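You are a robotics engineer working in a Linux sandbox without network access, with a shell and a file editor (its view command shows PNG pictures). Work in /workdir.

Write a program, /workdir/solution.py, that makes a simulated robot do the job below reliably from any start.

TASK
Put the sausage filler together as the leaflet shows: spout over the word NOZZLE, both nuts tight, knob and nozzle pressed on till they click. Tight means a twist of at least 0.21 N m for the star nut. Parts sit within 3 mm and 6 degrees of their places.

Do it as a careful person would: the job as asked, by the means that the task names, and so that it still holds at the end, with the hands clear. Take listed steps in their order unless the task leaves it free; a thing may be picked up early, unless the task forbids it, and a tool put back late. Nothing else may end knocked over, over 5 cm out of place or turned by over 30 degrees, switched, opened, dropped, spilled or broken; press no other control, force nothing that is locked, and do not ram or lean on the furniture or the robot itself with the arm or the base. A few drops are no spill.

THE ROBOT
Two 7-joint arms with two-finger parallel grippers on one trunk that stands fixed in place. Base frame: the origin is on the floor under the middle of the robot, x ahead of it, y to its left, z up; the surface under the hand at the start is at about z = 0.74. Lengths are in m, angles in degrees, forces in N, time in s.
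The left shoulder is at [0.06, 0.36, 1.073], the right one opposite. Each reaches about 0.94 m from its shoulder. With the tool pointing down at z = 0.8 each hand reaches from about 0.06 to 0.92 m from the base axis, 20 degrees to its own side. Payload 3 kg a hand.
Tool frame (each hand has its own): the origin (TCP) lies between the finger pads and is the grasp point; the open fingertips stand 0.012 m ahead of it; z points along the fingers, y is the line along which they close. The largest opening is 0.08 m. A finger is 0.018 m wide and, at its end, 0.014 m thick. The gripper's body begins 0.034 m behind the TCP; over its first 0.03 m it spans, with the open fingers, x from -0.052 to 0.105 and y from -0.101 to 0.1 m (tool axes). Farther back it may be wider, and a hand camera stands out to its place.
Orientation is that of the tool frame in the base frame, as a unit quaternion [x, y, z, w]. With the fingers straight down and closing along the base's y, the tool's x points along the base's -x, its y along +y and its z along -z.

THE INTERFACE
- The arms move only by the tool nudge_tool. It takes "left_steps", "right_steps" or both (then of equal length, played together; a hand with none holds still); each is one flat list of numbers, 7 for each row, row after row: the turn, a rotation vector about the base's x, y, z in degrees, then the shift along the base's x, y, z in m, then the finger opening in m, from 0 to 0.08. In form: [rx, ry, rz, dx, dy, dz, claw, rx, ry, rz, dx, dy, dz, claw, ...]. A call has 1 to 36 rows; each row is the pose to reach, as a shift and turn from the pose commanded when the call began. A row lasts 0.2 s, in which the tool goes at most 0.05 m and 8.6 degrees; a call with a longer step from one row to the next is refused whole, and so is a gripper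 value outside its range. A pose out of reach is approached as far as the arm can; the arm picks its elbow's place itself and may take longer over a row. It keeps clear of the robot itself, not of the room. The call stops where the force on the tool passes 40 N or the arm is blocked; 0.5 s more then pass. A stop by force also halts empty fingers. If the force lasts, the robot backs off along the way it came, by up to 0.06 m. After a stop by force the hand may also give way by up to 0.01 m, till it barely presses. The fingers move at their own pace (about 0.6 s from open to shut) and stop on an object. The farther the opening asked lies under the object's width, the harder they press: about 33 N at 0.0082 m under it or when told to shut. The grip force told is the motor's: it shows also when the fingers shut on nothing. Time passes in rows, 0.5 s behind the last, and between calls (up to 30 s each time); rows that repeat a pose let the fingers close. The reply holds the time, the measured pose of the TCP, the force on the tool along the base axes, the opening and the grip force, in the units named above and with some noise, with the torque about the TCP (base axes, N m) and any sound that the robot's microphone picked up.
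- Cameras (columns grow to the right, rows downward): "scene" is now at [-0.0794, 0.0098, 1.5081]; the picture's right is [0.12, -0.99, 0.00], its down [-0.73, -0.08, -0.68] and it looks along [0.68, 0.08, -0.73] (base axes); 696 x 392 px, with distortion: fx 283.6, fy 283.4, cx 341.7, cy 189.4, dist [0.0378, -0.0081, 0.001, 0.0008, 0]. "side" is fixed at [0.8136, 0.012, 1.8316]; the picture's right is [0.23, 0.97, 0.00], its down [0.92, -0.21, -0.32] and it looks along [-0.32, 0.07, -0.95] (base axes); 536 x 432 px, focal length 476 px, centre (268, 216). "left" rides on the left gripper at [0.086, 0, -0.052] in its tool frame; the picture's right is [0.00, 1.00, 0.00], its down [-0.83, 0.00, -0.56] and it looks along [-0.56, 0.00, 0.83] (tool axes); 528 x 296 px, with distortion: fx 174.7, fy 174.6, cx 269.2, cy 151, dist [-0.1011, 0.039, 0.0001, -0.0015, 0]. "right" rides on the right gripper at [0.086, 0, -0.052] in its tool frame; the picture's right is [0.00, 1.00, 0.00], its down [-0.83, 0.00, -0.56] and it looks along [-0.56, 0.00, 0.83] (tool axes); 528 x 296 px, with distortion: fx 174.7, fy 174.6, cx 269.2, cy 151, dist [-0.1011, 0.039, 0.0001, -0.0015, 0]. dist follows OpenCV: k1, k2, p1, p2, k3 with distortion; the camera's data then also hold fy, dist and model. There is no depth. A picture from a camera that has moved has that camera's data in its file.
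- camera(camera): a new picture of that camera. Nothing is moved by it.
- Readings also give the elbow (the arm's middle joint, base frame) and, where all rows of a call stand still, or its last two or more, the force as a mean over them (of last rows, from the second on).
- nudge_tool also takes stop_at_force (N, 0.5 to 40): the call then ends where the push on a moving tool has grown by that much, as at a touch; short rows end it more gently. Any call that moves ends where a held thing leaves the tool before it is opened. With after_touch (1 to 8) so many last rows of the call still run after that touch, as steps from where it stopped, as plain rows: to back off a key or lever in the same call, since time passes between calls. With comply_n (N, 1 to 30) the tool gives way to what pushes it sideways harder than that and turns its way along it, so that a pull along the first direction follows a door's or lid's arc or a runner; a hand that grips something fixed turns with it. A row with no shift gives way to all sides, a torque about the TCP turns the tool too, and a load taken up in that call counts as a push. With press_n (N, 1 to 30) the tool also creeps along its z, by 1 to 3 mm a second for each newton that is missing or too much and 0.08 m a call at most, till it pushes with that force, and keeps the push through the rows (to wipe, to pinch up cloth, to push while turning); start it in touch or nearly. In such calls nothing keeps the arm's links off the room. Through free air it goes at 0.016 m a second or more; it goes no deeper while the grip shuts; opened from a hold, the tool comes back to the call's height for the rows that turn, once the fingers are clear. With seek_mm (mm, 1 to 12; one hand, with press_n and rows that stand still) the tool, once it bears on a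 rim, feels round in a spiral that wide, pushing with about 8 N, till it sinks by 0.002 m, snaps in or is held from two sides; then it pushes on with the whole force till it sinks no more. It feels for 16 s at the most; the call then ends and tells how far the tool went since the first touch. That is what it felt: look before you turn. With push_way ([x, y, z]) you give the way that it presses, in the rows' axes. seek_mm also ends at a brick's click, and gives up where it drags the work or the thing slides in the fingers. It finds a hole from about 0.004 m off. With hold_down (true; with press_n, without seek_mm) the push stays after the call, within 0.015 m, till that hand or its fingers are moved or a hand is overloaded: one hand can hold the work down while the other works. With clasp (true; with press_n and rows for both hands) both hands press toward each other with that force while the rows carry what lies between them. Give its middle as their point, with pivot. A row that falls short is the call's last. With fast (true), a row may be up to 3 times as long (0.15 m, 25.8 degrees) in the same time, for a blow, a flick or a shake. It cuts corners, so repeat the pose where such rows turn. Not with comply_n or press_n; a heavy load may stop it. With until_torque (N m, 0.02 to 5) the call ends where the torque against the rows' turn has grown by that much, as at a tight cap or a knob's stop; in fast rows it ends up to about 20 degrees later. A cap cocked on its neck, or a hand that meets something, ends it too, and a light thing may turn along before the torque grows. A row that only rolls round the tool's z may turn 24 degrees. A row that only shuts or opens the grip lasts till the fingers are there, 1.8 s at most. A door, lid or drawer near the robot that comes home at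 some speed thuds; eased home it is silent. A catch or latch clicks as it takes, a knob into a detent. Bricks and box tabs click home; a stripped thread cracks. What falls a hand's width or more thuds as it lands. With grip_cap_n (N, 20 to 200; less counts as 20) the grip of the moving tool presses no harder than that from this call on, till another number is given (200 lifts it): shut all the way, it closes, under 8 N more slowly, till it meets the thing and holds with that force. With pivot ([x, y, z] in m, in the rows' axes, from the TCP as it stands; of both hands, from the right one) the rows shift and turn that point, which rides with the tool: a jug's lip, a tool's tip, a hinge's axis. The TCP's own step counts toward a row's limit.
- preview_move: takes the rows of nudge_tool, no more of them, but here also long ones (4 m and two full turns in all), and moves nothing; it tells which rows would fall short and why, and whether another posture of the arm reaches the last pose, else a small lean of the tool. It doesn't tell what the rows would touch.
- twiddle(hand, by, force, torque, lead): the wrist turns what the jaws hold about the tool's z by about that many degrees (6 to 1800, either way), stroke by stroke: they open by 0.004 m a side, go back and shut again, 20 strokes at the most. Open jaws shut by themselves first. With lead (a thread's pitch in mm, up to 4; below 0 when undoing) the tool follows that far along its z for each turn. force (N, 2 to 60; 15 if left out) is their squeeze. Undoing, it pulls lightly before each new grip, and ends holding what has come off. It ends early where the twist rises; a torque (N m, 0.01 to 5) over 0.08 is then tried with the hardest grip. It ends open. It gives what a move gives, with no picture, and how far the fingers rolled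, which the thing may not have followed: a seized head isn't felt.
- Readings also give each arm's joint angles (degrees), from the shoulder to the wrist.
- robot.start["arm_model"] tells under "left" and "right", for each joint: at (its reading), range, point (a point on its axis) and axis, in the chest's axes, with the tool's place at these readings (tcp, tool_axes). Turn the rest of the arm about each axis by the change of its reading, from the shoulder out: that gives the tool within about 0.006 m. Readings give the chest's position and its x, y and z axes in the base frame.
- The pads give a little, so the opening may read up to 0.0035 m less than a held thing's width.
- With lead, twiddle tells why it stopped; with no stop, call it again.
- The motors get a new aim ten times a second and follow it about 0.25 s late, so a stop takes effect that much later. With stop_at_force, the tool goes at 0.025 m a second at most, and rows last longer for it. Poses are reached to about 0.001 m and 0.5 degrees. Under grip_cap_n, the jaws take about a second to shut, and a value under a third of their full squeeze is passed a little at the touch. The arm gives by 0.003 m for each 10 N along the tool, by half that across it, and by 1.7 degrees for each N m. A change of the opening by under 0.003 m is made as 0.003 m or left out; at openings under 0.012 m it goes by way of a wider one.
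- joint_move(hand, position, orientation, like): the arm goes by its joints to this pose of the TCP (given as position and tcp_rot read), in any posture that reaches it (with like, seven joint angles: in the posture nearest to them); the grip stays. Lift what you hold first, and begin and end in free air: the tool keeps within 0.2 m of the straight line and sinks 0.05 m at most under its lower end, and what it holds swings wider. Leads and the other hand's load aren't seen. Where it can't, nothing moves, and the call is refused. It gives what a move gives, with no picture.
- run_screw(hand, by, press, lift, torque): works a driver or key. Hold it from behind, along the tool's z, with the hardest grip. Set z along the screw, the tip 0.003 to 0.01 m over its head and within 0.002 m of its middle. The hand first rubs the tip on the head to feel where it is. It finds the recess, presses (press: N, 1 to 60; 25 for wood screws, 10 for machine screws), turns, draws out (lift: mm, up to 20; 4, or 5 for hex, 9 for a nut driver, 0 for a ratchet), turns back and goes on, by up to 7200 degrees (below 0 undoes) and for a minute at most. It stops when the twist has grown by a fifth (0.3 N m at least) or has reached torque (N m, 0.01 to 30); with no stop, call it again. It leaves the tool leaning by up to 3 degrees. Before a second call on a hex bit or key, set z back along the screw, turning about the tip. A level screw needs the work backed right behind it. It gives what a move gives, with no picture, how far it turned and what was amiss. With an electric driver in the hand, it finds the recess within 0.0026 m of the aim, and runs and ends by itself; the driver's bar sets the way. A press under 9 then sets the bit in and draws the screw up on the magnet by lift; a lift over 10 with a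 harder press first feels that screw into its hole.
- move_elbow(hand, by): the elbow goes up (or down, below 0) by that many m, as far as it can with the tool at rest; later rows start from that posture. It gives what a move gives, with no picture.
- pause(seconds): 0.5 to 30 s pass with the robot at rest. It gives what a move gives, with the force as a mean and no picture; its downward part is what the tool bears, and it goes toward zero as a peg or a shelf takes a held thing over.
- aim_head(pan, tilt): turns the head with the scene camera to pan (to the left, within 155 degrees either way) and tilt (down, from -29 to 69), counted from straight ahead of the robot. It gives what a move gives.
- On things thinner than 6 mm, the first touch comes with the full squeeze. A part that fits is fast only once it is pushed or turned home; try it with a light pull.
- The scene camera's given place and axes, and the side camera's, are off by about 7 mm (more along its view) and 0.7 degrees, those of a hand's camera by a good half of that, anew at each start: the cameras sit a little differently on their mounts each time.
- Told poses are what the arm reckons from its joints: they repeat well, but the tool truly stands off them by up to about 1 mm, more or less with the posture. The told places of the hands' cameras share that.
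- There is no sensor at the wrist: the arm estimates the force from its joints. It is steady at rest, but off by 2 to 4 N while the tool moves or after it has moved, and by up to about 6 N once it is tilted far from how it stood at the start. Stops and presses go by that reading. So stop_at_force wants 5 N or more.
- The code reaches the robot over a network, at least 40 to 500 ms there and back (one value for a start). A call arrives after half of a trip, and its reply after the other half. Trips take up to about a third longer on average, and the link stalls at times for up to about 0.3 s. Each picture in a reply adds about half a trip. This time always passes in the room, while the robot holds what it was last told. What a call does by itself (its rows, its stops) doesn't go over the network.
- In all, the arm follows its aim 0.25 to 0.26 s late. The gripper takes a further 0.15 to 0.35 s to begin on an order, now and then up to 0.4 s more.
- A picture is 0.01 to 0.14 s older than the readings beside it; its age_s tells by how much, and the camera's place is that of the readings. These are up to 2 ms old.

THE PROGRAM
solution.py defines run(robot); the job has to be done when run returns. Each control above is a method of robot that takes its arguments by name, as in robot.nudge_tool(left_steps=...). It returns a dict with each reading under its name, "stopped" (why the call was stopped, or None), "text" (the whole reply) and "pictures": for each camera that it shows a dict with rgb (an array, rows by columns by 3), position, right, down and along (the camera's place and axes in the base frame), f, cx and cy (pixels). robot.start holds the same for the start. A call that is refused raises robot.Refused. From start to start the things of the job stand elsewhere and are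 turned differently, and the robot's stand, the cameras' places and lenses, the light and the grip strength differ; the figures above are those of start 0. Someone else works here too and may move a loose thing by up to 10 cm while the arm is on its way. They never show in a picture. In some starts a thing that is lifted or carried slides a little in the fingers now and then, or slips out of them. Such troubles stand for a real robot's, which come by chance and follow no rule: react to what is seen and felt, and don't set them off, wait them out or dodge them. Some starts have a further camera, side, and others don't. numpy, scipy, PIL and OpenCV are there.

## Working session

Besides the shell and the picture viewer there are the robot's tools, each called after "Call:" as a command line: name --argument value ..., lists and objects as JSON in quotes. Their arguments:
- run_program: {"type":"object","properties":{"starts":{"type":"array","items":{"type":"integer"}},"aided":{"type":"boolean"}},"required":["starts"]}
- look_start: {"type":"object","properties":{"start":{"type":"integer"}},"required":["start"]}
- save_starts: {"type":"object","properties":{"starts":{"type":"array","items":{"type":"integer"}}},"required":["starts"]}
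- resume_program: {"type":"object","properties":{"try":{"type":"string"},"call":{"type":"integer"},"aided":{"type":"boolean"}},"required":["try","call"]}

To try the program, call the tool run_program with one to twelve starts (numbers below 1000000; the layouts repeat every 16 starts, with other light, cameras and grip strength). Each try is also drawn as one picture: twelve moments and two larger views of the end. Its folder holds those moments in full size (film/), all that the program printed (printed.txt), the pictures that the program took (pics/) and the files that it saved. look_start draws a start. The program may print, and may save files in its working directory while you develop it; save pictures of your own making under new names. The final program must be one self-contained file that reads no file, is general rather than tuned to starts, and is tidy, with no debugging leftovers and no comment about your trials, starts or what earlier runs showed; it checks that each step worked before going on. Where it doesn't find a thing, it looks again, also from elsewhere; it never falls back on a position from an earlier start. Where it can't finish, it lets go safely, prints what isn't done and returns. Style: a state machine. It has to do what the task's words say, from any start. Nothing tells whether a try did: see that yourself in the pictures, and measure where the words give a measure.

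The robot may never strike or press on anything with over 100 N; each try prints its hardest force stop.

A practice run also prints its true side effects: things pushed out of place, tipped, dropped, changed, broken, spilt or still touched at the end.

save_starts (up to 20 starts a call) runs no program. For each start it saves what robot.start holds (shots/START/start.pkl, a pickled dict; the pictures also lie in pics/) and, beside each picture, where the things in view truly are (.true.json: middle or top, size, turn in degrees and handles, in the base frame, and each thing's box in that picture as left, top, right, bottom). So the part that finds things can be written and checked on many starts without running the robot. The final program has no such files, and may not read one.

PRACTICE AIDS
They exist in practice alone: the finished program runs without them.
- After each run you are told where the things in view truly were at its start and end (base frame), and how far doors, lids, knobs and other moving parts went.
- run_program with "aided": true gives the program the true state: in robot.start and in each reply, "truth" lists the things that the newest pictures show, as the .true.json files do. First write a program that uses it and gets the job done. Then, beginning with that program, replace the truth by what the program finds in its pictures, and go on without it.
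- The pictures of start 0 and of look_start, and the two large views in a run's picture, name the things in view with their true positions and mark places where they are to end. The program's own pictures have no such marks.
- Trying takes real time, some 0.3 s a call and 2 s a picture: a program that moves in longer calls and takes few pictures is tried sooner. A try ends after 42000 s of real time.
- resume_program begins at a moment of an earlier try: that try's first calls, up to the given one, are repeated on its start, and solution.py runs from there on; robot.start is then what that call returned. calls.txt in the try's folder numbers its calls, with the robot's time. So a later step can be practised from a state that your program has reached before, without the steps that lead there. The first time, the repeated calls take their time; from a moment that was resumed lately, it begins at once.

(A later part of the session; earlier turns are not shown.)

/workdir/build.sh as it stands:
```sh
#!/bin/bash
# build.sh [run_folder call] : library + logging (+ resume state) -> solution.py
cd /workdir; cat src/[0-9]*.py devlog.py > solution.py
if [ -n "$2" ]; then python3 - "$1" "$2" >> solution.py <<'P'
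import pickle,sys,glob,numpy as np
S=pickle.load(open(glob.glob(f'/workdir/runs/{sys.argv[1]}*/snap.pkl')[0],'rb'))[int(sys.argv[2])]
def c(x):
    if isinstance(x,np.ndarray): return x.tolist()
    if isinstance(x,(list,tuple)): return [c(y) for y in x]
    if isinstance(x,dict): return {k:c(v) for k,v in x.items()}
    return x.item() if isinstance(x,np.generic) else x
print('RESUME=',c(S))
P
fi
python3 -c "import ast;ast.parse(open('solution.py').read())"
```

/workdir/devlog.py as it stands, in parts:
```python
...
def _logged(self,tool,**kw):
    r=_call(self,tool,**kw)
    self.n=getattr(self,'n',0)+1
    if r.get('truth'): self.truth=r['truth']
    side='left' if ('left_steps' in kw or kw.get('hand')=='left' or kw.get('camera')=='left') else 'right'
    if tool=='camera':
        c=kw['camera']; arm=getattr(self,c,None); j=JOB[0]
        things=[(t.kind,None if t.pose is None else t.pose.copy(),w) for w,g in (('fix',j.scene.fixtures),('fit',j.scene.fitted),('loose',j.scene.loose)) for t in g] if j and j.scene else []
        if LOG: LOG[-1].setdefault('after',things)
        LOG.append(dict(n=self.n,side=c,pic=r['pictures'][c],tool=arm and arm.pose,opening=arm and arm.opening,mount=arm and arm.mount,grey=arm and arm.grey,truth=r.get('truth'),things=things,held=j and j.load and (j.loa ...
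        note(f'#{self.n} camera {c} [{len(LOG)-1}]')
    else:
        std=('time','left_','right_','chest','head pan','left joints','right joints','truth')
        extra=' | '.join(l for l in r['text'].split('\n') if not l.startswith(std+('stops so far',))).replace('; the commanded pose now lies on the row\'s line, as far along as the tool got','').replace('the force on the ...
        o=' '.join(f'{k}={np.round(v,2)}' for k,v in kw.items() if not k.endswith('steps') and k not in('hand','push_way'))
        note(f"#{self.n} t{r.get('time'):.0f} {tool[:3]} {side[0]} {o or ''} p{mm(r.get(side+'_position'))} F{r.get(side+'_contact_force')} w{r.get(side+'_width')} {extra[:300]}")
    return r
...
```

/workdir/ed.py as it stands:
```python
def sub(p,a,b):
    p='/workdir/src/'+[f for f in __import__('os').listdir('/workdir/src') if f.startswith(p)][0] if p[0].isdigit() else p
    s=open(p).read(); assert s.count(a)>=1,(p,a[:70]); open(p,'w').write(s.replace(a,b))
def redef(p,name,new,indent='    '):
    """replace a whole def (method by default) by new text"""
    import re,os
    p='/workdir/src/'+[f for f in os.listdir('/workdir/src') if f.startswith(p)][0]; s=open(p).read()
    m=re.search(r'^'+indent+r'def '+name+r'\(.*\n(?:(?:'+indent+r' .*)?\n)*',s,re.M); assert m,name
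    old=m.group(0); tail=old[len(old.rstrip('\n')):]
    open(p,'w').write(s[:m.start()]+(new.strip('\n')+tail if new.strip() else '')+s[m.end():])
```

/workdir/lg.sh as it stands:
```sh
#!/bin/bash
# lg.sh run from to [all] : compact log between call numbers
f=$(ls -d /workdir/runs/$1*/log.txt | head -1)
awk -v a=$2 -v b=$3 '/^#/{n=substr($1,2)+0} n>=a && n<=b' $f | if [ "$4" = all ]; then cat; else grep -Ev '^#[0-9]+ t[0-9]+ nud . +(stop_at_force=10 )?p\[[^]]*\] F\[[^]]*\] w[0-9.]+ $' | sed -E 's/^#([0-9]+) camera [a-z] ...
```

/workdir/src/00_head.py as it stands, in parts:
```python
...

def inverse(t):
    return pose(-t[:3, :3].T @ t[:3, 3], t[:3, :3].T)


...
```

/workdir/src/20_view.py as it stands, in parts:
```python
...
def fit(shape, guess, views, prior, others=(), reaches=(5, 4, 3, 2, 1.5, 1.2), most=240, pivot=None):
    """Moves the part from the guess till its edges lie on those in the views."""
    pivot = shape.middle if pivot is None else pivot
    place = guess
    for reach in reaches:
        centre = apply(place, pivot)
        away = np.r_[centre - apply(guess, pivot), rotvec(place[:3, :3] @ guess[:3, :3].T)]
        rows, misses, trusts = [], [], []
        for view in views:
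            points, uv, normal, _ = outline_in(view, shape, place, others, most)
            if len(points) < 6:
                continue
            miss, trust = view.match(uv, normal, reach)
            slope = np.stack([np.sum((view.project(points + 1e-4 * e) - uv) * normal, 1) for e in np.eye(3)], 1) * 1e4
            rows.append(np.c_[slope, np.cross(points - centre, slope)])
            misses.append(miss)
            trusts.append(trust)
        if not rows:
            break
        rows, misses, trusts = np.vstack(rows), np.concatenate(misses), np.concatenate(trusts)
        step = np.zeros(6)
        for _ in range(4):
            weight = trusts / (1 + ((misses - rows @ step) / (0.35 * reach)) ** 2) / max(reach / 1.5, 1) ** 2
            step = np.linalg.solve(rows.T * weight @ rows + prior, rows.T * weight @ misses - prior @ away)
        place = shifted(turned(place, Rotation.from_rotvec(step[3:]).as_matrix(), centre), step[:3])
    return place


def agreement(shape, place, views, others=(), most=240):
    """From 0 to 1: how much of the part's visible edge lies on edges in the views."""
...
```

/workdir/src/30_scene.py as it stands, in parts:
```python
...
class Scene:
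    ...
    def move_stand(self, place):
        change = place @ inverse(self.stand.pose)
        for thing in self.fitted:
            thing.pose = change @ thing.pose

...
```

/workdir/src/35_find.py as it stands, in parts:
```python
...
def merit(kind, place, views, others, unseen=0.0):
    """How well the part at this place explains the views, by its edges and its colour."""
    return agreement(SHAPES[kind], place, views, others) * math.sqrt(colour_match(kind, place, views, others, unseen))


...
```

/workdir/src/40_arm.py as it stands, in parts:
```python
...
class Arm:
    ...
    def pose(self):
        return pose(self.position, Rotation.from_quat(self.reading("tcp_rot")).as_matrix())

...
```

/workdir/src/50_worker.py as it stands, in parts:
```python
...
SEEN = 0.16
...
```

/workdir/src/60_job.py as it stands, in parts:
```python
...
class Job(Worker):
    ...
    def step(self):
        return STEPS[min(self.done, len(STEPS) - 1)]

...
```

```bash
cd /workdir; sed -n 271,520p src/60_job.py
```

```text
            self.see_seat(views)
        return State.INSERT

    def brace(self):
        """Has the free hand hold the filler down by its knob, so that it doesn't slide off."""
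        if not self.helper:
            busy = self.load.arm if self.load else self.choice.arm
            knob = next(thing for thing in self.scene.fitted if thing.kind == "knob")
            bearing = Planner(self.scene, [self.other(busy)], knob, [busy]).bearing(STEPS[-2])
            if bearing:
                self.helper, tool, opening = bearing
                self.travel(self.helper, raised(tool, 0.02), opening, [busy])
                self.feel(self.helper, raised(tool, -5 * MM))
                self.helper.push(BRACE, -EZ, hold_down=True)

    def unbrace(self):
        if self.helper:
            helper, self.helper = self.helper, None
            helper.relax(-EZ)
            self.go(helper, raised(helper.pose, 0.04), step=0.015)
            self.park(helper, [self.other(helper)])

    def insert(self):
        step, load, arm = self.step, self.load, self.load.arm
        way = -self.scene.seat(step)[:3, 2]
        self.clicks = self.rig.clicks
        self.edge_to(arm, self.tool_for(step.clear + 3 * MM))
        if step.clear > step.mouth:
            self.feel(arm, self.tool_for(step.mouth + 3 * MM), step=3 * MM)
        self.offered = True
        if not (self.hop_in(way) if step.kind == "plunger" else self.seek_in(way)):
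            self.go(arm, shifted(arm.pose, -way * (step.clear + 0.015 - self.way_left(load.pose))), step=5 * MM)
            self.offered = False
            return State.AIM
        if step.push:
            self.push_home(arm, step.push, way, self.way_left(load.pose))
        if step.kind == "nut":
            self.twiddle(arm, 360)
        else:
            self.see_load(arm.look())
        if step.kind == "ring":
            self.go(arm, raised(arm.pose, MM))
        self.let_go(-arm.pose[:3, 2])
        return State.CHECK

    def seek_in(self, way):
        """Takes the part through the seat's mouth, feeling round for it if need be; tells whether it went in."""
        step, load, arm = self.step, self.load, self.load.arm
        entered = max(step.mouth - 2.5 * MM, step.short + 3 * MM)
        self.feel(arm, self.tool_for(step.short - 4 * MM))
        if self.way_left(load.pose) < entered:
            return True
        arm.push(8, way, seek_mm=4)
        self.mind_load()
        arm.relax(way)
        self.see_load(arm.look())
        left = self.way_left(load.pose)
        if left < entered and not step.push:
            self.feel(arm, shifted(arm.pose, way * max(left - step.short + 4 * MM, MM)))
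        return left < entered

    def hop_in(self, way):
        """The same for the long plunger, which would tip in the fingers if it were rubbed on the rim."""
        step, load, arm = self.step, self.load, self.load.arm
        for aside in [np.zeros(3)] + [level(degrees) * 1.7 * MM for degrees in (0, 180, 60, 240, 120, 300)]:
            self.edge_to(arm, shifted(self.tool_for(step.mouth + 3 * MM), aside))
            self.feel(arm, shifted(self.tool_for(step.mouth - 0.012), aside))
            if self.way_left(load.pose) > step.mouth - 6 * MM:
                arm.push(step.push, way, 1.0)
                self.mind_load()
                arm.relax(way)
            if self.way_left(load.pose) < step.mouth - 6 * MM:
                return True
            self.go(arm, raised(arm.pose, 5 * MM))
            self.see_load(arm.look())
        return False

    def push_home(self, arm, force, way, left):
        """Presses on till the part clicks or goes no farther."""
        start = arm.position
        for _ in range(6):
            before = arm.position
            arm.push(force, way, 2.0)
            self.mind_load()
            if (arm.position - before) @ way < MM or (arm.position - start) @ way > left + 4 * MM:
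                break
        arm.relax(way)

    def check(self):
        """Sees where the part came to rest: in its seat, on its way in, or elsewhere."""
        step, part, scene = self.step, self.part, self.scene
        arm = self.choice.arm
        views = [arm.look()]
        self.unbrace()
        seat = scene.seat(step)
        for hand, tool in Planner(scene, [arm]).viewpoints(apply(seat, EZ * part.shape.high[2]))[:1]:
            self.travel(hand, tool, OPEN)
            views.append(hand.look())
        self.track_stand(views)
        seat, others = scene.seat(step), scene.others(part)
        spins = range(0, 72, 9) if step.kind == "nut" else [0]
        guesses = [spun(shifted(seat, seat[:3, 2] * out), spin) for out in np.arange(0, step.clear + MM, 2 * MM) for spin in spins]
        guess = max([*guesses, part.pose], key=lambda place: merit(part.kind, place, views, others, 0.5))
        place = fit(part.shape, guess, views, leeway([MM, MM, 2 * MM], [2, 2, 4], seat[:3, :3]), others, (3, 2, 1.5, 1.2))
        off = inverse(seat) @ place
        if merit(part.kind, place, views, others, 0.5) < SEEN:
            part.sure = False
            return State.PLAN
        part.pose = place
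        if angle(off[:3, 2], EZ) > 10 or (step.kind == "head" and abs(heading(off[:3, 0])) > 4):
            return State.PLAN
        if step.kind == "nut":
            return State.SCREW
        silent = step.kind in ("knob", "nozzle") and self.rig.clicks == self.clicks
        if off[2, 3] > HOME or angle(off[:3, 2], EZ) > 4 or silent:
            presses = self.tally("presses")
            if presses <= 2:
                return State.PRESS
            if off[2, 3] > 3 * MM or angle(off[:3, 2], EZ) > 6:
                return State.GIVE_UP
        part.pose = spun(seat @ pose(off[:3, 3] * (1, 1, 0) * (step.base == "stand")), heading(off[:3, 0]))
        return self.advance()

    def advance(self):
        self.scene.loose.remove(self.part)
        self.scene.fitted.append(self.part)
        self.done += 1
        return State.PLAN

    def press(self):
        """Presses the part home with the fingertips."""
        step, scene = self.step, self.scene
        bearing = Planner(scene, self.arms, self.part).bearing(step)
        if bearing is None:
            return State.CHECK
        arm, tool, opening = bearing
        self.choice = self.choice._replace(arm=arm)
        way = -scene.seat(step)[:3, 2]
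        self.travel(arm, shifted(tool, -way * 0.015), opening)
        if step.kind == "nozzle":
            self.brace()
        if self.feel(arm, shifted(tool, way * 0.01)):
            self.push_home(arm, min(step.push + 6, 30), way, self.way_left(self.part.pose))
        self.go(arm, shifted(arm.pose, -way * 0.015), raised(shifted(arm.pose, -way * 0.015), 0.04), step=0.01)
        return State.CHECK

    # ------------------------------------------------------------ the nuts

    def twiddle(self, arm, degrees):
        """Turns the nut between the fingers; tells whether it got tight."""
        reply = self.rig.call("twiddle", hand=arm.side, by=float(degrees), lead=math.copysign(PITCH, degrees), torque=NUT_TORQUE)
        arm.claw = arm.opening
        return "torque" in (reply["stopped"] or "")

    def nut_gap(self, arm, nut):
        """How far the nut's foot stands over the bar."""
        scene, view = self.scene, arm.look()
        others = scene.others(nut)
        guess = search(nut.shape, [spun(nut.pose, spin) for spin in range(0, 72, 6)], [view],
                       lattice((0, 1), (0, 1), (3 * MM, 0.5 * MM)), others)[0]
        nut.pose = fit(nut.shape, guess, [view], leeway([0.4 * MM, 0.4 * MM, 2 * MM], [0.3, 0.3, 5]), others, (2, 1.5, 1.2))
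        if merit("nut", nut.pose, [view], others) < SEEN:
            raise Setback("the nut doesn't show on its rod")
        return self.way_left(nut.pose)

    def run_down(self, nut, gap):
        """Screws the nut down till it stands this far over the bar, or with no gap till it is tight."""
        arm, tool = min(((arm, raised(pose(nut.pose[:3, 3], self.scene.stand.pose[:3, :3] @ attitude()), 23 * MM)) for arm in self.arms),
                        key=lambda found: found[0].awkwardness(found[1]) + (found[0] is not self.choice.arm))
        self.travel(arm, raised(tool, 0.04), 0.047)
        self.nut_gap(arm, nut)
        tool = pose(nut.pose[:3, 3] + EZ * 23 * MM, tool[:3, :3])
        self.edge_to(arm, raised(tool, 0.02))
        self.feel(arm, tool, step=3 * MM)
        tight = False
        for _ in range(12):
            left = self.nut_gap(arm, nut)
            if tight or (gap and left < gap + 0.4 * MM):
                break
            degrees = np.clip((left - gap) / MM / PITCH * 360, 90, 720) if gap else 720
            tight = self.twiddle(arm, degrees)
            nut.pose = pose([*nut.pose[:2, 3], arm.position[2] - 23 * MM], nut.pose[:3, :3])
        self.go(arm, raised(arm.pose, 0.04), step=0.015)
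        if left > 3 * MM or not (gap or tight):
            raise Setback("the nut doesn't run down")

    def screw(self):
        """The first nut stops short of the bar, which it would tilt; then both are tightened by turns."""
        first = next((thing for thing in self.scene.fitted if thing.kind == "nut"), None)
        if first is None:
            self.run_down(self.part, 0.8 * MM)
        else:
            for nut in (self.part, first, self.part):
                self.run_down(nut, 0)
        return self.advance()

    # ------------------------------------------------------------ trouble and the end

    def recover(self):
        if self.tally("setbacks") > 10:
            return State.GIVE_UP
        if self.scene is None:
            return State.SURVEY
        if self.load and not self.load.lost and not self.offered and self.tally("kept") % 3:
            self.go(self.load.arm, raised(self.load.arm.pose, 0.03), step=0.01)
            self.unbrace()
            return State.SET_DOWN
        self.come_clear()
        if self.offered:
            return State.CHECK
        if self.part:
            self.part.sure = False
        return State.PLAN

    def come_clear(self):
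        """Opens the hand that is at work and lifts it."""
        if self.load:
            self.let_go()
        elif self.choice:
            arm = self.choice.arm
            arm.grip(max(arm.claw, arm.opening + 0.012))
            self.feel(arm, raised(arm.pose, 0.045), 15, 5 * MM)
        self.unbrace()

    def review(self):
        for arm in self.arms:
            self.park(arm)
        print("The sausage filler is put together.")
        return State.END

    def give_up(self):
        print("Not done: " + ", ".join(step.name for step in STEPS[self.done:]) + ".")
        if self.load and not self.load.lost and not self.offered:
            self.set_down()
        self.come_clear()
        for arm in self.arms:
            self.park(arm)
        return State.END


def run(robot):
    Job(robot).run()
```

```bash
cd /workdir
python3 - <<'P'
from ed import *
sub('00','''def inverse(t):''','''def rigid(t):
    """The pose without the rounding errors that its rotation has gathered."""
    return pose(t[:3, 3], Rotation.from_matrix(t[:3, :3]).as_matrix())


def inverse(t):''')
sub('30','thing.pose = change @ thing.pose','thing.pose = rigid(change @ thing.pose)')
sub('20','''centre), step[:3])
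    return place
''','''centre), step[:3])
    return rigid(place)
''')
sub('60','''        guess = max([*guesses, part.pose], key=lambda place: merit(part.kind, place, views, others, 0.5))
''','''
        def shown(place):
            if part.kind == "plunger":
                return 0.6 * agreement(part.shape, place, views, others)
            return merit(part.kind, place, views, others, 0.5)

        guess = max([*guesses, part.pose], key=shown)
''')
sub('60','if merit(part.kind, place, views, others, 0.5) < SEEN:','if shown(place) < SEEN:')
P
./build.sh; ls runs | tail -3; ls runs/016*; grep -n "== PLAN" runs/016*/log.txt | head
```

```text
014_start0
015_start0
016_start0
calls.txt
film
film.png
log.pkl
log.txt
pics
printed.txt
snap.pkl
solution.py
46:== PLAN step0 after call 29
55:== PLAN step0 after call 35
116:== PLAN step1 after call 70
172:== PLAN step2 after call 101
228:== PLAN step3 after call 131
291:== PLAN step3 after call 167
355:== PLAN step3 after call 224
384:== PLAN step3 after call 250
413:== PLAN step3 after call 276
442:== PLAN step3 after call 302
```

Call:
run_program --starts '[0]' --aided true

```text
start 0: the program ran to its end; ended at 1168 s after 386 calls; force stops 0; side effects: filler nozzle is still touched; filler knob is still touched; picture: runs/017_start0/film.png
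truly, at the start (base frame, m): outlet head middle [0.599, 0.25, 0.775], turned -90.0 degrees; sealing ring middle [0.445, 0.25, 0.762], turned -90.0 degrees; filler barrel middle [0.562, 0.452, 0.804], turned 8.0 degrees; plunger middle [0.673, 0.441, 0.835], turned -85.0 degrees; cross bar middle [0.62, -0.25, 0.772], turned -90.0 degrees; guide bush middle [0.455, 0.078, 0.762], turned 57.0 degrees; star nut middle [0.598, -0.121, 0.763], turned -30.0 degrees; star nut middle [0.471, -0.075, 0.763], turned -2.0 degrees; plunger knob middle [0.614, -0.391, 0.767], turned 55.0 degrees; filling nozzle middle [0.445, -0.245, 0.763], turned -27.0 degrees; filler stand middle [0.595, 0.03, 0.846], turned -90.0 degrees; grey chopping board middle [0.535, 0.03, 0.753], turned -90.0 degrees; leaflet middle [0.839, -0.001, 0.873], turned -87.0 degrees
truly, at the end (base frame, m): outlet head middle [0.584, 0.03, 0.792], turned -88.0 degrees; sealing ring middle [0.595, 0.03, 0.804], turned -145.0 degrees; filler barrel middle [0.595, 0.03, 0.859], turned -23.0 degrees; plunger middle [0.596, 0.03, 0.89], turned -133.0 degrees; cross bar middle [0.595, 0.03, 0.918], turned -91.0 degrees; guide bush middle [0.595, 0.031, 0.924], turned 58.0 degrees; star nut middle [0.595, -0.026, 0.935], turned -33.0 degrees; star nut middle [0.595, 0.086, 0.934], turned -102.0 degrees; plunger knob middle [0.596, 0.031, 0.975], turned 96.0 degrees; filling nozzle middle [0.485, 0.028, 0.836], turned -91.0 degrees; grey chopping board middle [0.535, 0.03, 0.753], turned -90.0 degrees; filler stand middle [0.595, 0.03, 0.846], turned -90.0 degrees; leaflet middle [0.839, -0.001, 0.873], turned -87.0 degrees; birch plywood board middle [0.592, 0.03, 0.518], turned -90.0 degrees
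nc(a, 'round', decimals=decimals, out=out)
    return _wrapit(obj, method, *args, **kwds)
    result = getattr(arr, method)(*args, **kwds)
numpy._core._exceptions._UFuncOutputCastingError: Cannot cast ufunc 'multiply' output from dtype('float64') to dtype('bool') with casting rule 'same_kind'
```

```bash
cd /workdir; ./lg.sh 017 131 400 | cut -c1-170 | head -230
```

```text
[45] stand True 0.54 [595.2 30.9 753.] ax[-0. 0.001 1.] yaw-0.0 err[0. 1. 2.] tilt0/0
 check PLAN 0.24 [595.3 29.6 807.5] yaw-29.9 err[0. -0. 1.] tilt0/0
== PLAN step3 after call 131
== PICK step3 plunger left direct=True cost3.6 room50 lean0 w10
[46] follow plunger 0.62 [673.1 440.4 752.7] yaw-0.4 err[0. -1. 1.] tilt0/0
[47] follow plunger 0.54 [672.9 440.4 752.7] yaw-0.1 err[-0. -1. 1.] tilt0/0
[48] follow plunger 0.53 [673.1 440.5 752.7] yaw1.0 err[0. -0. 1.] tilt0/0
#140 t257 nud l sf=7.0 p[672.4 440.1 913.4] F[0.0, -0.1, -1.0] w0.0287 
[49] load 0.70 [-0.2 0.4 162.] ax[0.006 -0.002 -1.] yaw165.7 err[0. -0. 0.] tilt0/0
== AIM step3 plunger
[50] load 0.62 [-1.3 0.4 162.5] ax[0.01 -0.002 -1.] yaw165.6 err[1. -1. -0.] tilt0/0
 stand True 0.56 [595.3 29.6 752.9] ax[-0. 0.001 1.] yaw-0.0 err[0. -0. 2.] tilt0/0
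 stand True 0.56 [595.3 29.5 752.8] ax[-0. 0.001 1.] yaw-0.0 err[0. -0. 2.] tilt0/0
 base [595.5 28.5 807.3] ax[-0. 0.001 1.] yaw-29.9
[51] load 0.61 [-1.1 0.4 162.7] ax[0.006 -0.002 -1.] yaw165.8 err[0. -1. -1.] tilt0/0
 stand True 0.55 [595.9 29. 752.7] ax[-0. 0.001 1.] yaw-0.4 err[1. -1. 2.] tilt0/0
 stand True 0.56 [595.4 29.2 752.5] ax[-0. 0.001 1.] yaw-0.2 err[0. -1. 2.] tilt0/0
 base [595.6 28.3 807.] ax[-0. 0.001 1.] yaw-30.0
[52] load 0.65 [-0.9 0.3 162.9] ax[0.002 -0.001 -1.] yaw166.0 err[1. -1. -1.] tilt0/0
 stand True 0.58 [595.7 28.5 752.4] ax[-0. 0.001 1.] yaw-0.3 err[1. -1. 2.] tilt0/0
 stand True 0.57 [595.5 28.8 752.2] ax[-0. 0.001 1.] yaw-0.2 err[0. -1. 2.] tilt0/0
 base [595.8 27.7 806.7] ax[-0. 0.001 1.] yaw-30.1
== INSERT step3 plunger
#157 t283 nud l sf=7.0 p[595.1 28.5 1068.4] F[0.4, -1.1, -2.2] w0.0092 TOUCH
 left 99.1 [0.4 0.8]
#158 t285 nud l press_n=28.0 p[595.9 26.9 1052.6] F[-0.1, -0.5, 10.9] w0.0092 
 left 83.5 [1.2 -0.2]
 left 83.5 [1.2 -0.2]
#160 t289 nud l press_n=28.0 p[595.3 27.9 1017.] F[1.0, -1.4, 10.0] w0.0092 
#161 t292 nud l press_n=28.0 p[595.3 27.3 978.8] F[1.0, -0.8, 11.2] w0.0092 
#162 t294 nud l press_n=28.0 p[596.2 27.1 967.] F[-1.8, 1.2, 25.6] w0.0099 
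#163 t297 nud l press_n=28.0 p[596.7 27.1 967.] F[-3.3, 0.8, 27.3] w0.0099 
[53] load 0.63 [-2.8 0.6 162.4] ax[0.006 -0.004 -1.] yaw166.0 err[2. -4. -2.] tilt1/1
#167 t305 nud l sf=12 p[594.6 27.7 1011.1] F[0.0, 0.1, -1.0] w0.0228 
== CHECK step3 plunger
[54]
[55] stand True 0.58 [595.6 30.4 752.] ax[-0. 0.001 1.] yaw-0.3 err[1. 0. 2.] tilt0/0
 check PLAN 0.53 [596. 29.2 806.5] ax[-0. 0.001 1.] yaw-45.6 err[-0. 0. -1.] tilt0/1
== PLAN step4 after call 170
== PICK step4 bar right direct=True cost6.1 room50 lean0 w36
[56] follow bar 0.31 [620. -251.6 766.7] yaw0.0 err[0. -2. 1.] tilt0/0
[57] follow bar 0.3 [620.1 -252. 766.7] yaw0.0 err[0. -2. 1.] tilt0/0
[58] follow bar 0.24 [620.1 -252.4 766.7] yaw0.2 err[0. -2. 1.] tilt0/0
#180 t328 nud r sf=7.0 p[619.8 -216.2 781.8] F[0.7, -1.3, 1.7] w0.0551 
[59] load 0.70 [33. 0.1 15.9] ax[0.004 -0.002 -1.] yaw-90.0 err[0. -1. -1.] tilt0/0
== AIM step4 bar
[60] load 0.63 [33.1 0.1 15.9] ax[0.003 -0.002 -1.] yaw-90.0 err[-1. -1. -0.] tilt0/0
 stand True 0.44 [595.6 27.9 751.9] ax[-0. 0.001 1.] yaw-0.3 err[1. -2. 1.] tilt0/0
 stand True 0.44 [595.6 27.9 751.9] ax[-0. 0.001 1.] yaw-0.3 err[1. -2. 1.] tilt0/0
 base [595.6 27.9 751.9] ax[-0. 0.001 1.] yaw-0.3
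[61] load 0.65 [33.2 0.1 15.9] ax[0.003 -0.002 -1.] yaw-90.0 err[0. -1. -1.] tilt0/0
 stand False 0.09 [595.6 27.9 751.9] ax[-0. 0.001 1.] yaw-0.3 err[1. -2. 1.] tilt0/0
 stand True 0.43 [595.6 28. 751.8] ax[-0. 0.001 1.] yaw-0.2 err[1. -2. 1.] tilt0/0
 base [595.6 28. 751.8] ax[-0. 0.001 1.] yaw-0.2
[62] load 0.66 [33.1 0.1 15.9] ax[0.003 -0.002 -1.] yaw-90.0 err[-1. -2. -0.] tilt0/0
 stand False 0.01 [595.6 28. 751.8] ax[-0. 0.001 1.] yaw-0.2 err[1. -2. 1.] tilt0/0
 stand True 0.43 [595.6 28. 751.7] ax[-0. 0.001 1.] yaw-0.2 err[1. -2. 1.] tilt0/0
 base [595.6 28. 751.7] ax[-0. 0.001 1.] yaw-0.2
== INSERT step4 bar
#195 t351 nud r sf=7.0 p[596.7 63. 959.4] F[-0.3, -1.1, -1.9] w0.036 
#196 t353 nud r sf=7.0 p[595.5 62.2 950.2] F[-0.1, -0.2, -2.7] w0.036 TOUCH
 left 22.7 [-0.9 -0.5]
[63] load 0.69 [31.5 0.1 20.8] ax[0.149 -0.001 -0.989] yaw-90.0 err[-0. -1. -1.] tilt8/8
#199 t358 nud r sf=12 p[596.5 63. 995.5] F[0.3, 0.0, -0.1] w0.0488 
== CHECK step4 bar
[64] stand True 0.55 [595.6 28.1 751.6] ax[-0. 0.001 1.] yaw-1.1 err[1. -2. 1.] tilt0/0
 check PLAN 0.24 [595. 29.1 911.1] ax[-0. 0.001 1.] yaw-0.2 err[-0. -2. -1.] tilt0/0
== PLAN step5 after call 200
== PICK step5 bush left direct=True cost8.3 room21 lean0 w28
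[65] follow bush 0.49 [455.3 78.2 752.7] yaw0.0 err[0. 0. 1.] tilt0/0
[66] follow bush 0.34 [455.1 78.5 752.7] yaw0.2 err[0. 0. 1.] tilt0/0
[67] follow bush 0.18 [455. 78.6 752.7] yaw0.2 err[0. 1. 1.] tilt0/0
#210 t380 nud l sf=7.0 p[454.5 78.5 780.1] F[0.3, -0.9, -0.9] w0.0469 
[68] load 0.74 [-1. 0.1 28.4] ax[0.012 -0.001 -1.] yaw119.9 err[0. -0. -0.] tilt1/0
== AIM step5 bush
[69] load 0.69 [-1.6 0.1 28.8] ax[0.017 -0.001 -1.] yaw119.9 err[1. -2. -1.] tilt1/0
 stand True 0.55 [596.5 29.2 751.6] ax[-0. 0.001 1.] yaw-1.1 err[1. -1. 1.] tilt0/0
 stand True 0.55 [596.5 29.2 751.6] ax[-0. 0.001 1.] yaw-1.1 err[1. -1. 1.] tilt0/0
 base [596.6 27.9 806.1] yaw-46.4
[70] load 0.72 [-1.8 0.1 28.9] ax[0.019 -0.001 -1.] yaw119.9 err[1. -1. -1.] tilt0/1
 stand True 0.56 [596.1 28.9 751.5] ax[-0. 0.001 1.] yaw-1.1 err[1. -1. 1.] tilt0/0
 stand True 0.55 [596.3 29.1 751.6] ax[-0. 0.001 1.] yaw-1.0 err[1. -1. 1.] tilt0/0
 base [596.4 27.8 806.1] yaw-46.4
[71] load 0.70 [-1.9 0.1 29.] ax[0.019 -0.002 -1.] yaw119.9 err[1. -1. -1.] tilt0/1
 stand True 0.56 [596. 28.9 751.4] ax[-0. 0.001 1.] yaw-1.1 err[1. -1. 1.] tilt0/0
 stand True 0.55 [596.2 29. 751.5] ax[-0. 0.001 1.] yaw-1.0 err[1. -1. 1.] tilt0/0
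 base [596.4 27.7 806.] yaw-46.4
== INSERT step5 bush
#224 t405 nud l sf=7.0 p[594.9 29. 951.2] F[1.1, -0.2, -1.0] w0.0267 
#225 t407 nud l sf=7.0 p[595.3 29.1 949.8] F[1.3, 0.6, -1.6] w0.0267 TOUCH
 left 7.9 [-0.1 0.5]
 left 7.9 [-0.1 0.5]
#226 t409 nud l press_n=22.0 p[595.9 28.2 939.7] F[-3.8, 3.8, 21.6] w0.0271 
#227 t412 nud l press_n=22.0 p[595.9 28.2 939.6] F[-3.8, 3.7, 21.6] w0.0271 
[72] load 0.64 [1.5 0. 25.3] ax[0.024 0.001 -1.] yaw119.9 err[-0. 0. 1.] tilt0/0
#231 t419 nud l sf=12 p[595.5 28.4 984.4] F[1.6, -0.8, -1.2] w0.0399 
== CHECK step5 bush
[73] stand True 0.54 [596.7 28.1 751.5] ax[-0. 0.001 1.] yaw-1.0 err[2. -2. 1.] tilt0/0
 check PLAN 0.27 [596.9 26.9 913.] yaw-46.3 err[2. -2. -1.] tilt0/0
== PLAN step6 after call 232
== PICK step6 nut right direct=True cost3.7 room32 lean0 w31
[74] follow nut 0.38 [597.9 -123. 752.7] yaw24.1 err[1. -2. 1.] tilt0/0
[75] follow nut 0.31 [598.1 -122.8 752.7] yaw24.0 err[1. -1. 1.] tilt0/0
[76] follow nut 0.22 [598. -123. 752.7] yaw23.7 err[1. -2. 1.] tilt0/0
#242 t439 nud r sf=7.0 p[598.4 -121. 776.2] F[-0.4, -0.5, 1.8] w0.0488 
[77] load 0.59 [0.5 0.1 24.3] ax[-0.003 0.002 -1.] yaw-126.0 err[1. -2. 0.] tilt0/0
== AIM step6 nut
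[78] load 0.60 [0.1 0.1 24.5] ax[0.002 0.003 -1.] yaw-126.0 err[1. -1. -0.] tilt0/0
 stand True 0.55 [596.2 29.6 751.7] ax[-0. 0.001 1.] yaw-0.8 err[1. -0. 1.] tilt0/0
 stand True 0.55 [596.2 29.5 751.9] ax[-0. 0.001 1.] yaw-0.7 err[1. -0. 1.] tilt0/0
 base [596.2 29.5 751.9] ax[-0. 0.001 1.] yaw-0.7
[79] load 0.59 [0.2 0.1 24.5] ax[0.002 0.003 -1.] yaw-126.3 err[1. -2. 0.] tilt0/0
 stand True 0.52 [596.2 29. 751.9] yaw-0.4 err[1. -1. 1.] tilt0/0
 stand True 0.53 [596.2 29.1 752.1] yaw-0.6 err[1. -1. 2.] tilt0/0
 base [596.2 29.1 752.1] yaw-0.6
[80] load 0.59 [0.1 0.1 24.5] ax[0.003 0.004 -1.] yaw-126.1 err[1. -1. 0.] tilt0/0
 stand True 0.52 [595.7 29. 752.2] yaw-0.1 err[1. -1. 2.] tilt0/0
 stand True 0.53 [596.1 29.1 752.3] yaw-0.5 err[1. -1. 2.] tilt0/0
 base [596.1 29.1 752.3] yaw-0.5
== INSERT step6 nut
#257 t460 nud r sf=7.0 p[595.6 -24.8 963.] F[-0.7, -1.3, 1.7] w0.0297 TOUCH
 left 14.3 [0.2 -0.4]
#258 t489 twi r by=360.0 lead=1.25 torque=0.3 p[594.9 -25.9 961.6] F[0.4, -2.2, -0.1] w0.0465 fingers rolled: 360.0 | strokes: 4
#260 t493 nud r sf=12 p[595. -25.2 1007.] F[0.9, -1.7, -0.7] w0.0426 
== CHECK step6 nut
[81] stand True 0.5 [595.3 28.9 752.4] yaw0.0 err[0. -1. 2.] tilt0/0
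 check SCREW 0.27 [594.7 -26.5 929.8] ax[-0.004 -0.037 0.999] yaw6.2 err[1. -1. -0.] tilt2/0
== SCREW step6 nut
[82] left 6.7 [-0.6 -0.4]
#266 t503 nud r sf=7.0 p[594.2 -25.4 953.9] F[-0.6, -0.5, -0.1] w0.0475 
[83] left 6.3 [-0.5 -0.4]
#268 t557 twi r by=720.0 lead=1.25 torque=0.3 p[595. -25.8 951.3] F[1.2, -1.1, 0.2] w0.0482 fingers rolled: 720.0 | strokes: 5
[84] left 3.6 [-0.5 -0.5]
#270 t611 twi r by=720.0 lead=1.25 torque=0.3 p[595. -25.7 948.9] F[-0.5, -1.4, 0.4] w0.0479 fingers rolled: 720.0 | strokes: 5
[85] left 1.3 [-0.5 -0.5]
#272 t628 twi r by=145.65 lead=1.25 torque=0.3 p[595. -25.7 948.5] F[-0.7, -1.5, 0.0] w0.0485 fingers rolled: 146.0 | strokes: 2
[86] left 1.2 [-0.7 -0.2]
== PLAN step7 after call 274
== PICK step7 nut right direct=True cost4.2 room27 lean0 w31
[87] follow nut 0.33 [470.9 -76.8 752.7] yaw52.7 err[1. -1. 1.] tilt0/0
[88] follow nut 0.27 [471. -76.7 752.7] yaw52.8 err[1. -1. 1.] tilt0/0
[89] follow nut 0.23 [470.9 -77. 752.7] yaw52.9 err[0. -1. 1.] tilt0/0
#282 t644 nud r sf=7.0 p[471.3 -75. 775.8] F[-0.6, -2.0, 0.4] w0.0485 
[90] load 0.63 [0.7 -0. 23.5] ax[-0.006 0.002 -1.] yaw-161.8 err[0. -1. -0.] tilt0/0
== AIM step7 nut
[91] load 0.61 [0.4 -0.1 23.6] ax[-0.002 0.003 -1.] yaw-161.9 err[-0. -1. 0.] tilt0/1
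 stand True 0.47 [595.6 29.2 752.4] yaw-0.2 err[1. -1. 2.] tilt0/0
 stand True 0.47 [595.5 29.2 752.5] yaw-0.3 err[1. -1. 2.] tilt0/0
 base [595.5 29.2 752.5] yaw-0.3
[92] load 0.61 [0.3 -0.1 23.7] ax[0. 0.003 -1.] yaw-161.9 err[1. -1. -0.] tilt0/0
 stand True 0.51 [595.4 29.2 752.7] yaw0.2 err[0. -1. 2.] tilt0/0
 stand True 0.48 [595.5 29.3 752.6] yaw0.1 err[0. -1. 2.] tilt0/0
 base [595.5 29.3 752.6] yaw0.1
[93] load 0.60 [0.3 -0.1 23.7] ax[0.001 0.004 -1.] yaw-161.9 err[0. -1. 0.] tilt0/0
 stand True 0.47 [595.3 29.2 752.8] yaw0.2 err[0. -1. 2.] tilt0/0
 stand True 0.48 [595.4 29.2 752.8] yaw-0.0 err[0. -1. 2.] tilt0/0
 base [595.4 29.2 752.8] yaw-0.0
== INSERT step7 nut
#297 t667 nud r sf=7.0 p[594.8 86.1 955.1] F[0.3, -1.2, 2.0] w0.03 TOUCH
 left 6.8 [-0.4 0.1]
#298 t696 twi r by=360.0 lead=1.25 torque=0.3 p[594.8 86.1 953.4] F[0.0, -1.4, 0.3] w0.0472 fingers rolled: 360.0 | strokes: 4
#300 t700 nud r sf=12 p[594.8 85.3 998.8] F[0.4, -1.2, 0.0] w0.0432 
== CHECK step7 nut
[94] stand True 0.54 [595.5 29.1 752.9] yaw0.2 err[0. -1. 2.] tilt0/0
 check SCREW 0.28 [595.2 84. 930.8] ax[-0.003 0.003 1.] yaw57.2 err[1. -1. 1.] tilt0/0
== SCREW step7 nut
[95] left 5.6 [-0.2 0.7]
#306 t711 nud r sf=7.0 p[595.1 85.9 954.3] F[-0.2, -1.9, 1.5] w0.0472 
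[96] left 5.3 [-0.3 0.8]
#308 t765 twi r by=720.0 lead=1.25 torque=0.3 p[594.3 86.2 951.] F[1.3, -2.4, -0.2] w0.0472 fingers rolled: 720.0 | strokes: 5
[97] left 2.6 [-0.5 0.6]
#310 t818 twi r by=720.0 lead=1.25 torque=0.3 p[594.7 86.2 948.5] F[0.3, -1.2, -0.7] w0.0472 fingers rolled: 720.0 | strokes: 5
[98] left 0.5 [-0.7 0.7]
#312 t869 twi r by=720.0 lead=1.25 torque=0.3 p[594.7 86.5 946.2] F[0.8, -1.8, 1.1] w0.0462 fingers rolled: 476.0 | strokes: 5 | stopped: the twist at the wrist rose to t
[99] left -1.4 [-0.3 0.4]
[100] left 0.4 [-0.8 -110.7]
#319 t882 nud r sf=7.0 p[594.9 -25.2 948.4] F[1.0, -1.0, 1.3] w0.0462 
[101] left 0.4 [-0.9 -110.8]
#321 t912 twi r by=720.0 lead=1.25 torque=0.3 p[594.9 -25.7 947.1] F[-0.2, -2.2, -0.4] w0.0485 fingers rolled: 166.0 | strokes: 3 | stopped: the twist at the wrist rose t
[102] left -0.5 [-0.9 -110.7]
[103] left -1.0 [-0.4 0.8]
#328 t923 nud r sf=7.0 p[595.1 86.5 946.5] F[0.5, -1.0, 1.9] w0.0485 
[104] left -1.2 [-0.7 0.8]
#330 t997 twi r by=720.0 lead=1.25 torque=0.3 p[596. 85.9 945.6] F[0.0, -1.4, 0.0] w0.0482 fingers rolled: 356.0 | strokes: 8
[105] left -1.4 [-0.4 1.]
#332 t1058 twi r by=720.0 lead=1.25 torque=0.3 p[595.1 86.5 945.5] F[0.1, -1.5, 0.2] w0.0482 fingers rolled: 720.0 | strokes: 6
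[106] left -1.2 [-0.7 1.4]
#334 t1072 twi r by=720.0 lead=1.25 torque=0.3 p[595.3 86.4 945.4] F[0.3, -1.6, 0.4] w0.0475 fingers rolled: 11.0 | strokes: 2 | stopped: the twist at the wrist rose to t
[107] left -0.8 [-0.8 1.3]
== PLAN step8 after call 336
== PICK step8 knob right direct=True cost3.9 room43 lean0 w43
[108] follow knob 0.38 [614.3 -392.4 752.7] yaw3.8 err[0. -1. 1.] tilt0/0
[109] follow knob 0.31 [613.9 -392.2 752.7] yaw3.2 err[-0. -1. 1.] tilt0/0
[110] follow knob 0.26 [613.8 -392.2 752.7] yaw1.9 err[-0. -1. 1.] tilt0/0
#345 t1088 nud r sf=7.0 p[613.8 -390.3 774.8] F[0.1, -2.0, 1.4] w0.0617 
[111] load 0.58 [-0.5 -0.1 21.9] ax[0.053 0.004 -0.999] yaw-164.7 err[-1. -1. 1.] tilt3/0
== AIM step8 knob
[112] load 0.57 [-0.4 -0. 22.] ax[0.052 0.003 -0.999] yaw-164.6 err[-1. -1. 1.] tilt0/3
 stand True 0.5 [595.3 28.9 752.9] yaw-0.7 err[0. -1. 2.] tilt0/0
 stand True 0.5 [595.3 28.8 752.9] yaw-0.8 err[0. -1. 2.] tilt0/0
 base [595.4 27.6 807.4] yaw-46.1
[113] load 0.55 [0.1 0.1 21.8] ax[0.048 0.002 -0.999] yaw-164.5 err[-1. -2. 1.] tilt0/3
 stand True 0.47 [595. 29.7 752.9] yaw0.3 err[0. -0. 2.] tilt0/0
 stand True 0.48 [595.3 29.7 752.6] yaw-0.1 err[0. -0. 2.] tilt0/0
 base [595.4 28.4 807.1] yaw-45.5
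[114] load 0.56 [0.2 0. 21.8] ax[0.045 0.002 -0.999] yaw-164.4 err[-1. -2. 1.] tilt0/2
 stand True 0.45 [594.9 29.9 752.7] yaw0.2 err[-0. -0. 2.] tilt0/0
 stand True 0.47 [595.2 29.8 752.5] yaw-0.0 err[0. -0. 2.] tilt0/0
 base [595.3 28.6 807.] yaw-45.5
== INSERT step8 knob
#359 t1110 nud r sf=7.0 p[596. 30.8 985.1] F[1.1, -1.6, 2.7] w0.0426 TOUCH
 left 2.0 [-0.1 0.2]
 left 2.0 [-0.1 0.2]
#360 t1113 nud r press_n=28.0 p[596. 32.2 980.7] F[-4.0, -4.2, 27.2] w0.0426 heard: snap
#361 t1116 nud r press_n=28.0 p[596.1 32.2 980.7] F[-4.2, -4.4, 27.4] w0.0426 
[115] load 0.55 [0.4 0. 18.9] ax[0.06 0.001 -0.998] yaw-164.5 err[-1. -2. 0.] tilt1/0
#365 t1123 nud r sf=12 p[596.2 32. 1022.4] F[0.5, -1.6, 0.2] w0.0554 
== CHECK step8 knob
[116]
[117] stand True 0.46 [595.8 29.7 752.3] yaw-0.4 err[1. -0. 2.] tilt0/0
 check PLAN 0.35 [595.9 28.4 961.1] yaw44.8 err[1. -3. 0.] tilt0/0
== PLAN step9 after call 368
== PICK step9 nozzle right direct=True cost12.1 room8 lean29 w26
[118] follow nozzle 0.41 [407.7 -222.6 764.3] ax[0.881 -0.474 -0.013] yaw23.0 err[-2. 0. 1.] tilt91/95
[119] follow nozzle 0.34 [407.9 -222.5 765.7] ax[0.88 -0.475 -0.013] yaw36.6 err[-2. 0. 2.] tilt91/95
[120] follow nozzle 0.34 [407.8 -222.4 766.8] ax[0.879 -0.477 -0.032] yaw6.0 err[-2. 0. 2.] tilt92/95
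#377 t1142 nud r sf=7.0 p[425.7 -231.7 770.2] F[0.4, -2.1, -0.2] w0.0446 
[121] load 0.68 [-12.7 0.1 10.] ax[0.924 -0.008 -0.383] yaw-178.4 err[2. -2. 1.] tilt95/95
== AIM step9 nozzle
[122] load 0.61 [-12.6 0.1 10.2] ax[0.923 -0.008 -0.385] yaw-178.4 err[-3. -1. 1.] tilt90/90
```

View /workdir/runs/017_start0/film.png

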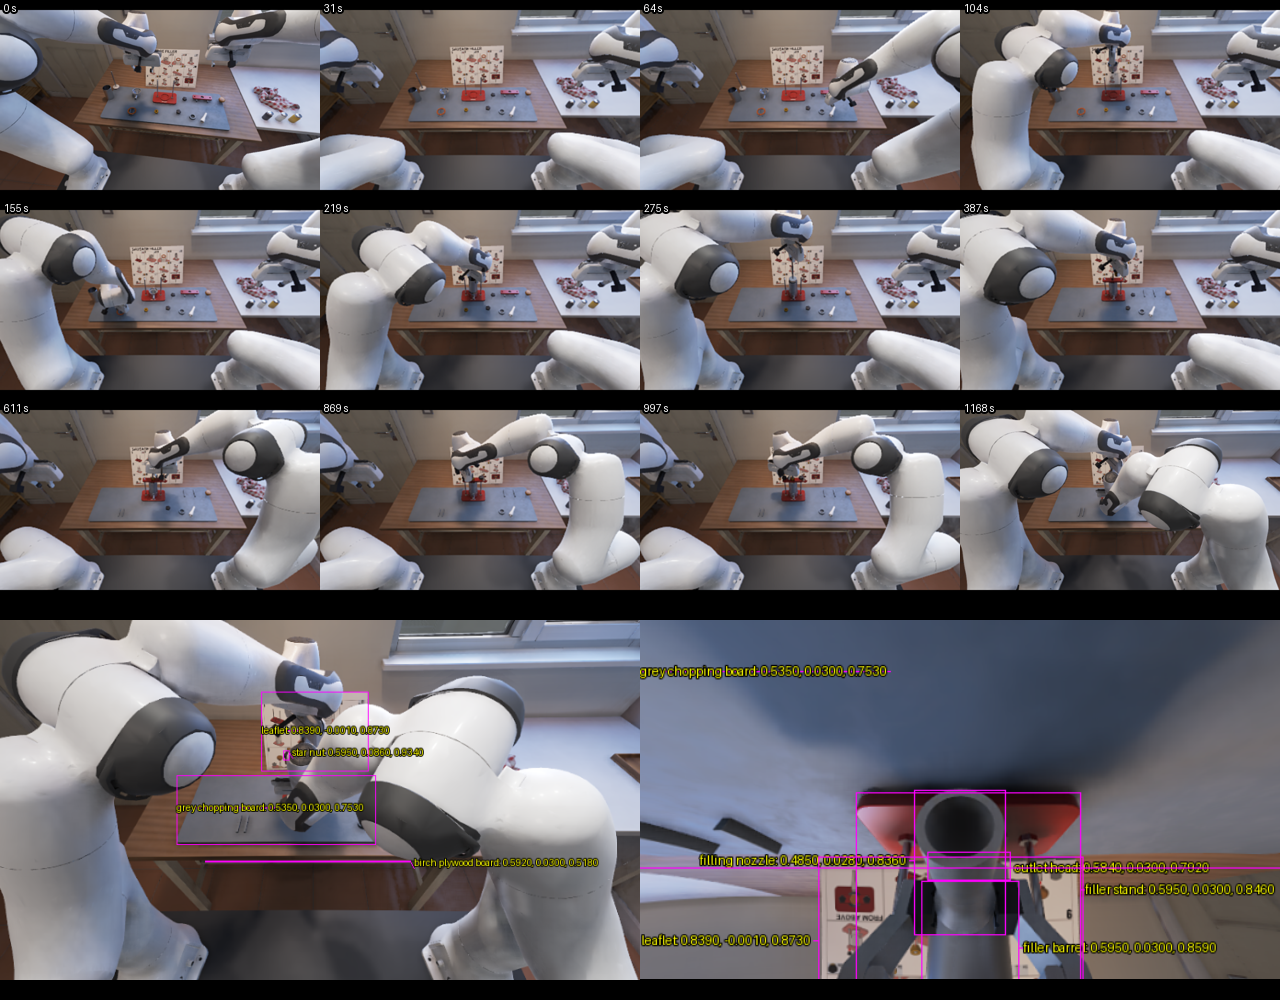

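```bash
cd /workdir; python3 - <<'P'
from ed import *
sub('devlog.py',"f'{k}={np.round(v,2)}'","f'{k}={round(v,2) if isinstance(v,float) else v}'")
P
./build.sh 017 368; sed -n '366,370p' runs/017_start0/calls.txt | cut -c1-150; grep -n "^#33[0-4]" runs/017_start0/log.txt | cut -c1-400
```

```text
366 1123.2 s camera
367 1125.7 s nudge_tool
368 1126.0 s camera
369 1132.6 s nudge_tool
370 1132.9 s camera
569:#330 t997 twi r by=720.0 lead=1.25 torque=0.3 p[596.   85.9 945.6] F[0.0, -1.4, 0.0] w0.0482 fingers rolled: 356.0 | strokes: 8
570:#331 camera right [105]
572:#332 t1058 twi r by=720.0 lead=1.25 torque=0.3 p[595.1  86.5 945.5] F[0.1, -1.5, 0.2] w0.0482 fingers rolled: 720.0 | strokes: 6
573:#333 camera right [106]
575:#334 t1072 twi r by=720.0 lead=1.25 torque=0.3 p[595.3  86.4 945.4] F[0.3, -1.6, 0.4] w0.0475 fingers rolled: 11.0 | strokes: 2 | stopped: the twist at the wrist rose to the torque asked for
```

Call:
resume_program --try "017_start0" --call 368 --aided true

```text
start 0: the program ran to its end; ended at 1466 s after 140 calls; force stops 8, the hardest at 68 N; side effects: none; picture: runs/018_start0/film.png
truly, at the start (base frame, m): outlet head middle [0.599, 0.25, 0.775], turned -90.0 degrees; sealing ring middle [0.445, 0.25, 0.762], turned -90.0 degrees; filler barrel middle [0.562, 0.452, 0.804], turned 8.0 degrees; plunger middle [0.673, 0.441, 0.835], turned -85.0 degrees; cross bar middle [0.62, -0.25, 0.772], turned -90.0 degrees; guide bush middle [0.455, 0.078, 0.762], turned 57.0 degrees; star nut middle [0.598, -0.121, 0.763], turned -30.0 degrees; star nut middle [0.471, -0.075, 0.763], turned -2.0 degrees; plunger knob middle [0.614, -0.391, 0.767], turned 55.0 degrees; filling nozzle middle [0.445, -0.245, 0.763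], turned -27.0 degrees; filler stand middle [0.595, 0.03, 0.846], turned -90.0 degrees; grey chopping board middle [0.535, 0.03, 0.753], turned -90.0 degrees; leaflet middle [0.839, -0.001, 0.873], turned -87.0 degrees
truly, at the end (base frame, m): outlet head middle [0.55, 0.023, 0.792], turned -98.0 degrees; sealing ring middle [0.561, 0.021, 0.805], turned -156.0 degrees; filler barrel middle [0.561, 0.022, 0.859], turned -33.0 degrees; plunger middle [0.561, 0.022, 0.891], turned -108.0 degrees; cross bar middle [0.561, 0.021, 0.918], turned -100.0 degrees; guide bush middle [0.562, 0.021, 0.924], turned 50.0 degrees; star nut middle [0.551, -0.033, 0.935], turned -39.0 degrees; star nut middle [0.57, 0.077, 0.934], turned -107.0 degrees; plunger knob middle [0.562, 0.021, 0.976], turned 119.0 degrees; filling nozzle middle [0.478, 0.033, 0.786], turned -94.0 degrees; pepper pot middle [0.505, -0.655, 0.773], turned -90.0 degrees; salt pot middle [0.505, -0.735, 0.773], turned -90.0 degrees
set_down: there is no place for the nozzle
set_down: there is no place for the nozzle
set_down: there is no place for the nozzle
search: the left hand didn't get there: stopped in row 15 (left hand): the force on the tool passed its limit at 53 N (the readings are from after the stop); the commanded pose is now the measured one
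search: the left hand didn't get there: stopped in row 17 (left hand): the force on the tool passed its limit at 41 N (the readings are from after the stop); the commanded pose is now the measured one
search: the left hand didn't get there: stopped in row 2 (left hand): the force on the tool passed its limit at 58 N (the readings are from after the stop); the commanded pose is now the measured one
search: the left hand didn't get there: stopped in row 2 (left hand): the force on the tool passed its limit at 53 N (the readings are from after the stop); the commanded pose is now the measured one
search: the left hand didn't get there: stopped in row 2 (left hand): the force on the tool passed its limit at 55 N (the readings are from after the stop); the commanded pose is now the measured one
search: the left hand didn't get there: stopped in row 7 (left hand): the force on the tool passed its limit at 68 N (the readings are from after the stop); the commanded pose is now the measured one
search: the left hand didn't get there: stopped in row 2 (left hand): the force on the tool passed its limit at 54 N (the readings are from after the stop); the commanded pose is now the measured one
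search: the left hand didn't get there: stopped in row 7 (left hand): the force on the tool passed its limit at 68 N (the readings are from after the stop); the commanded pose is now the measured one
Not done: nozzle.
```

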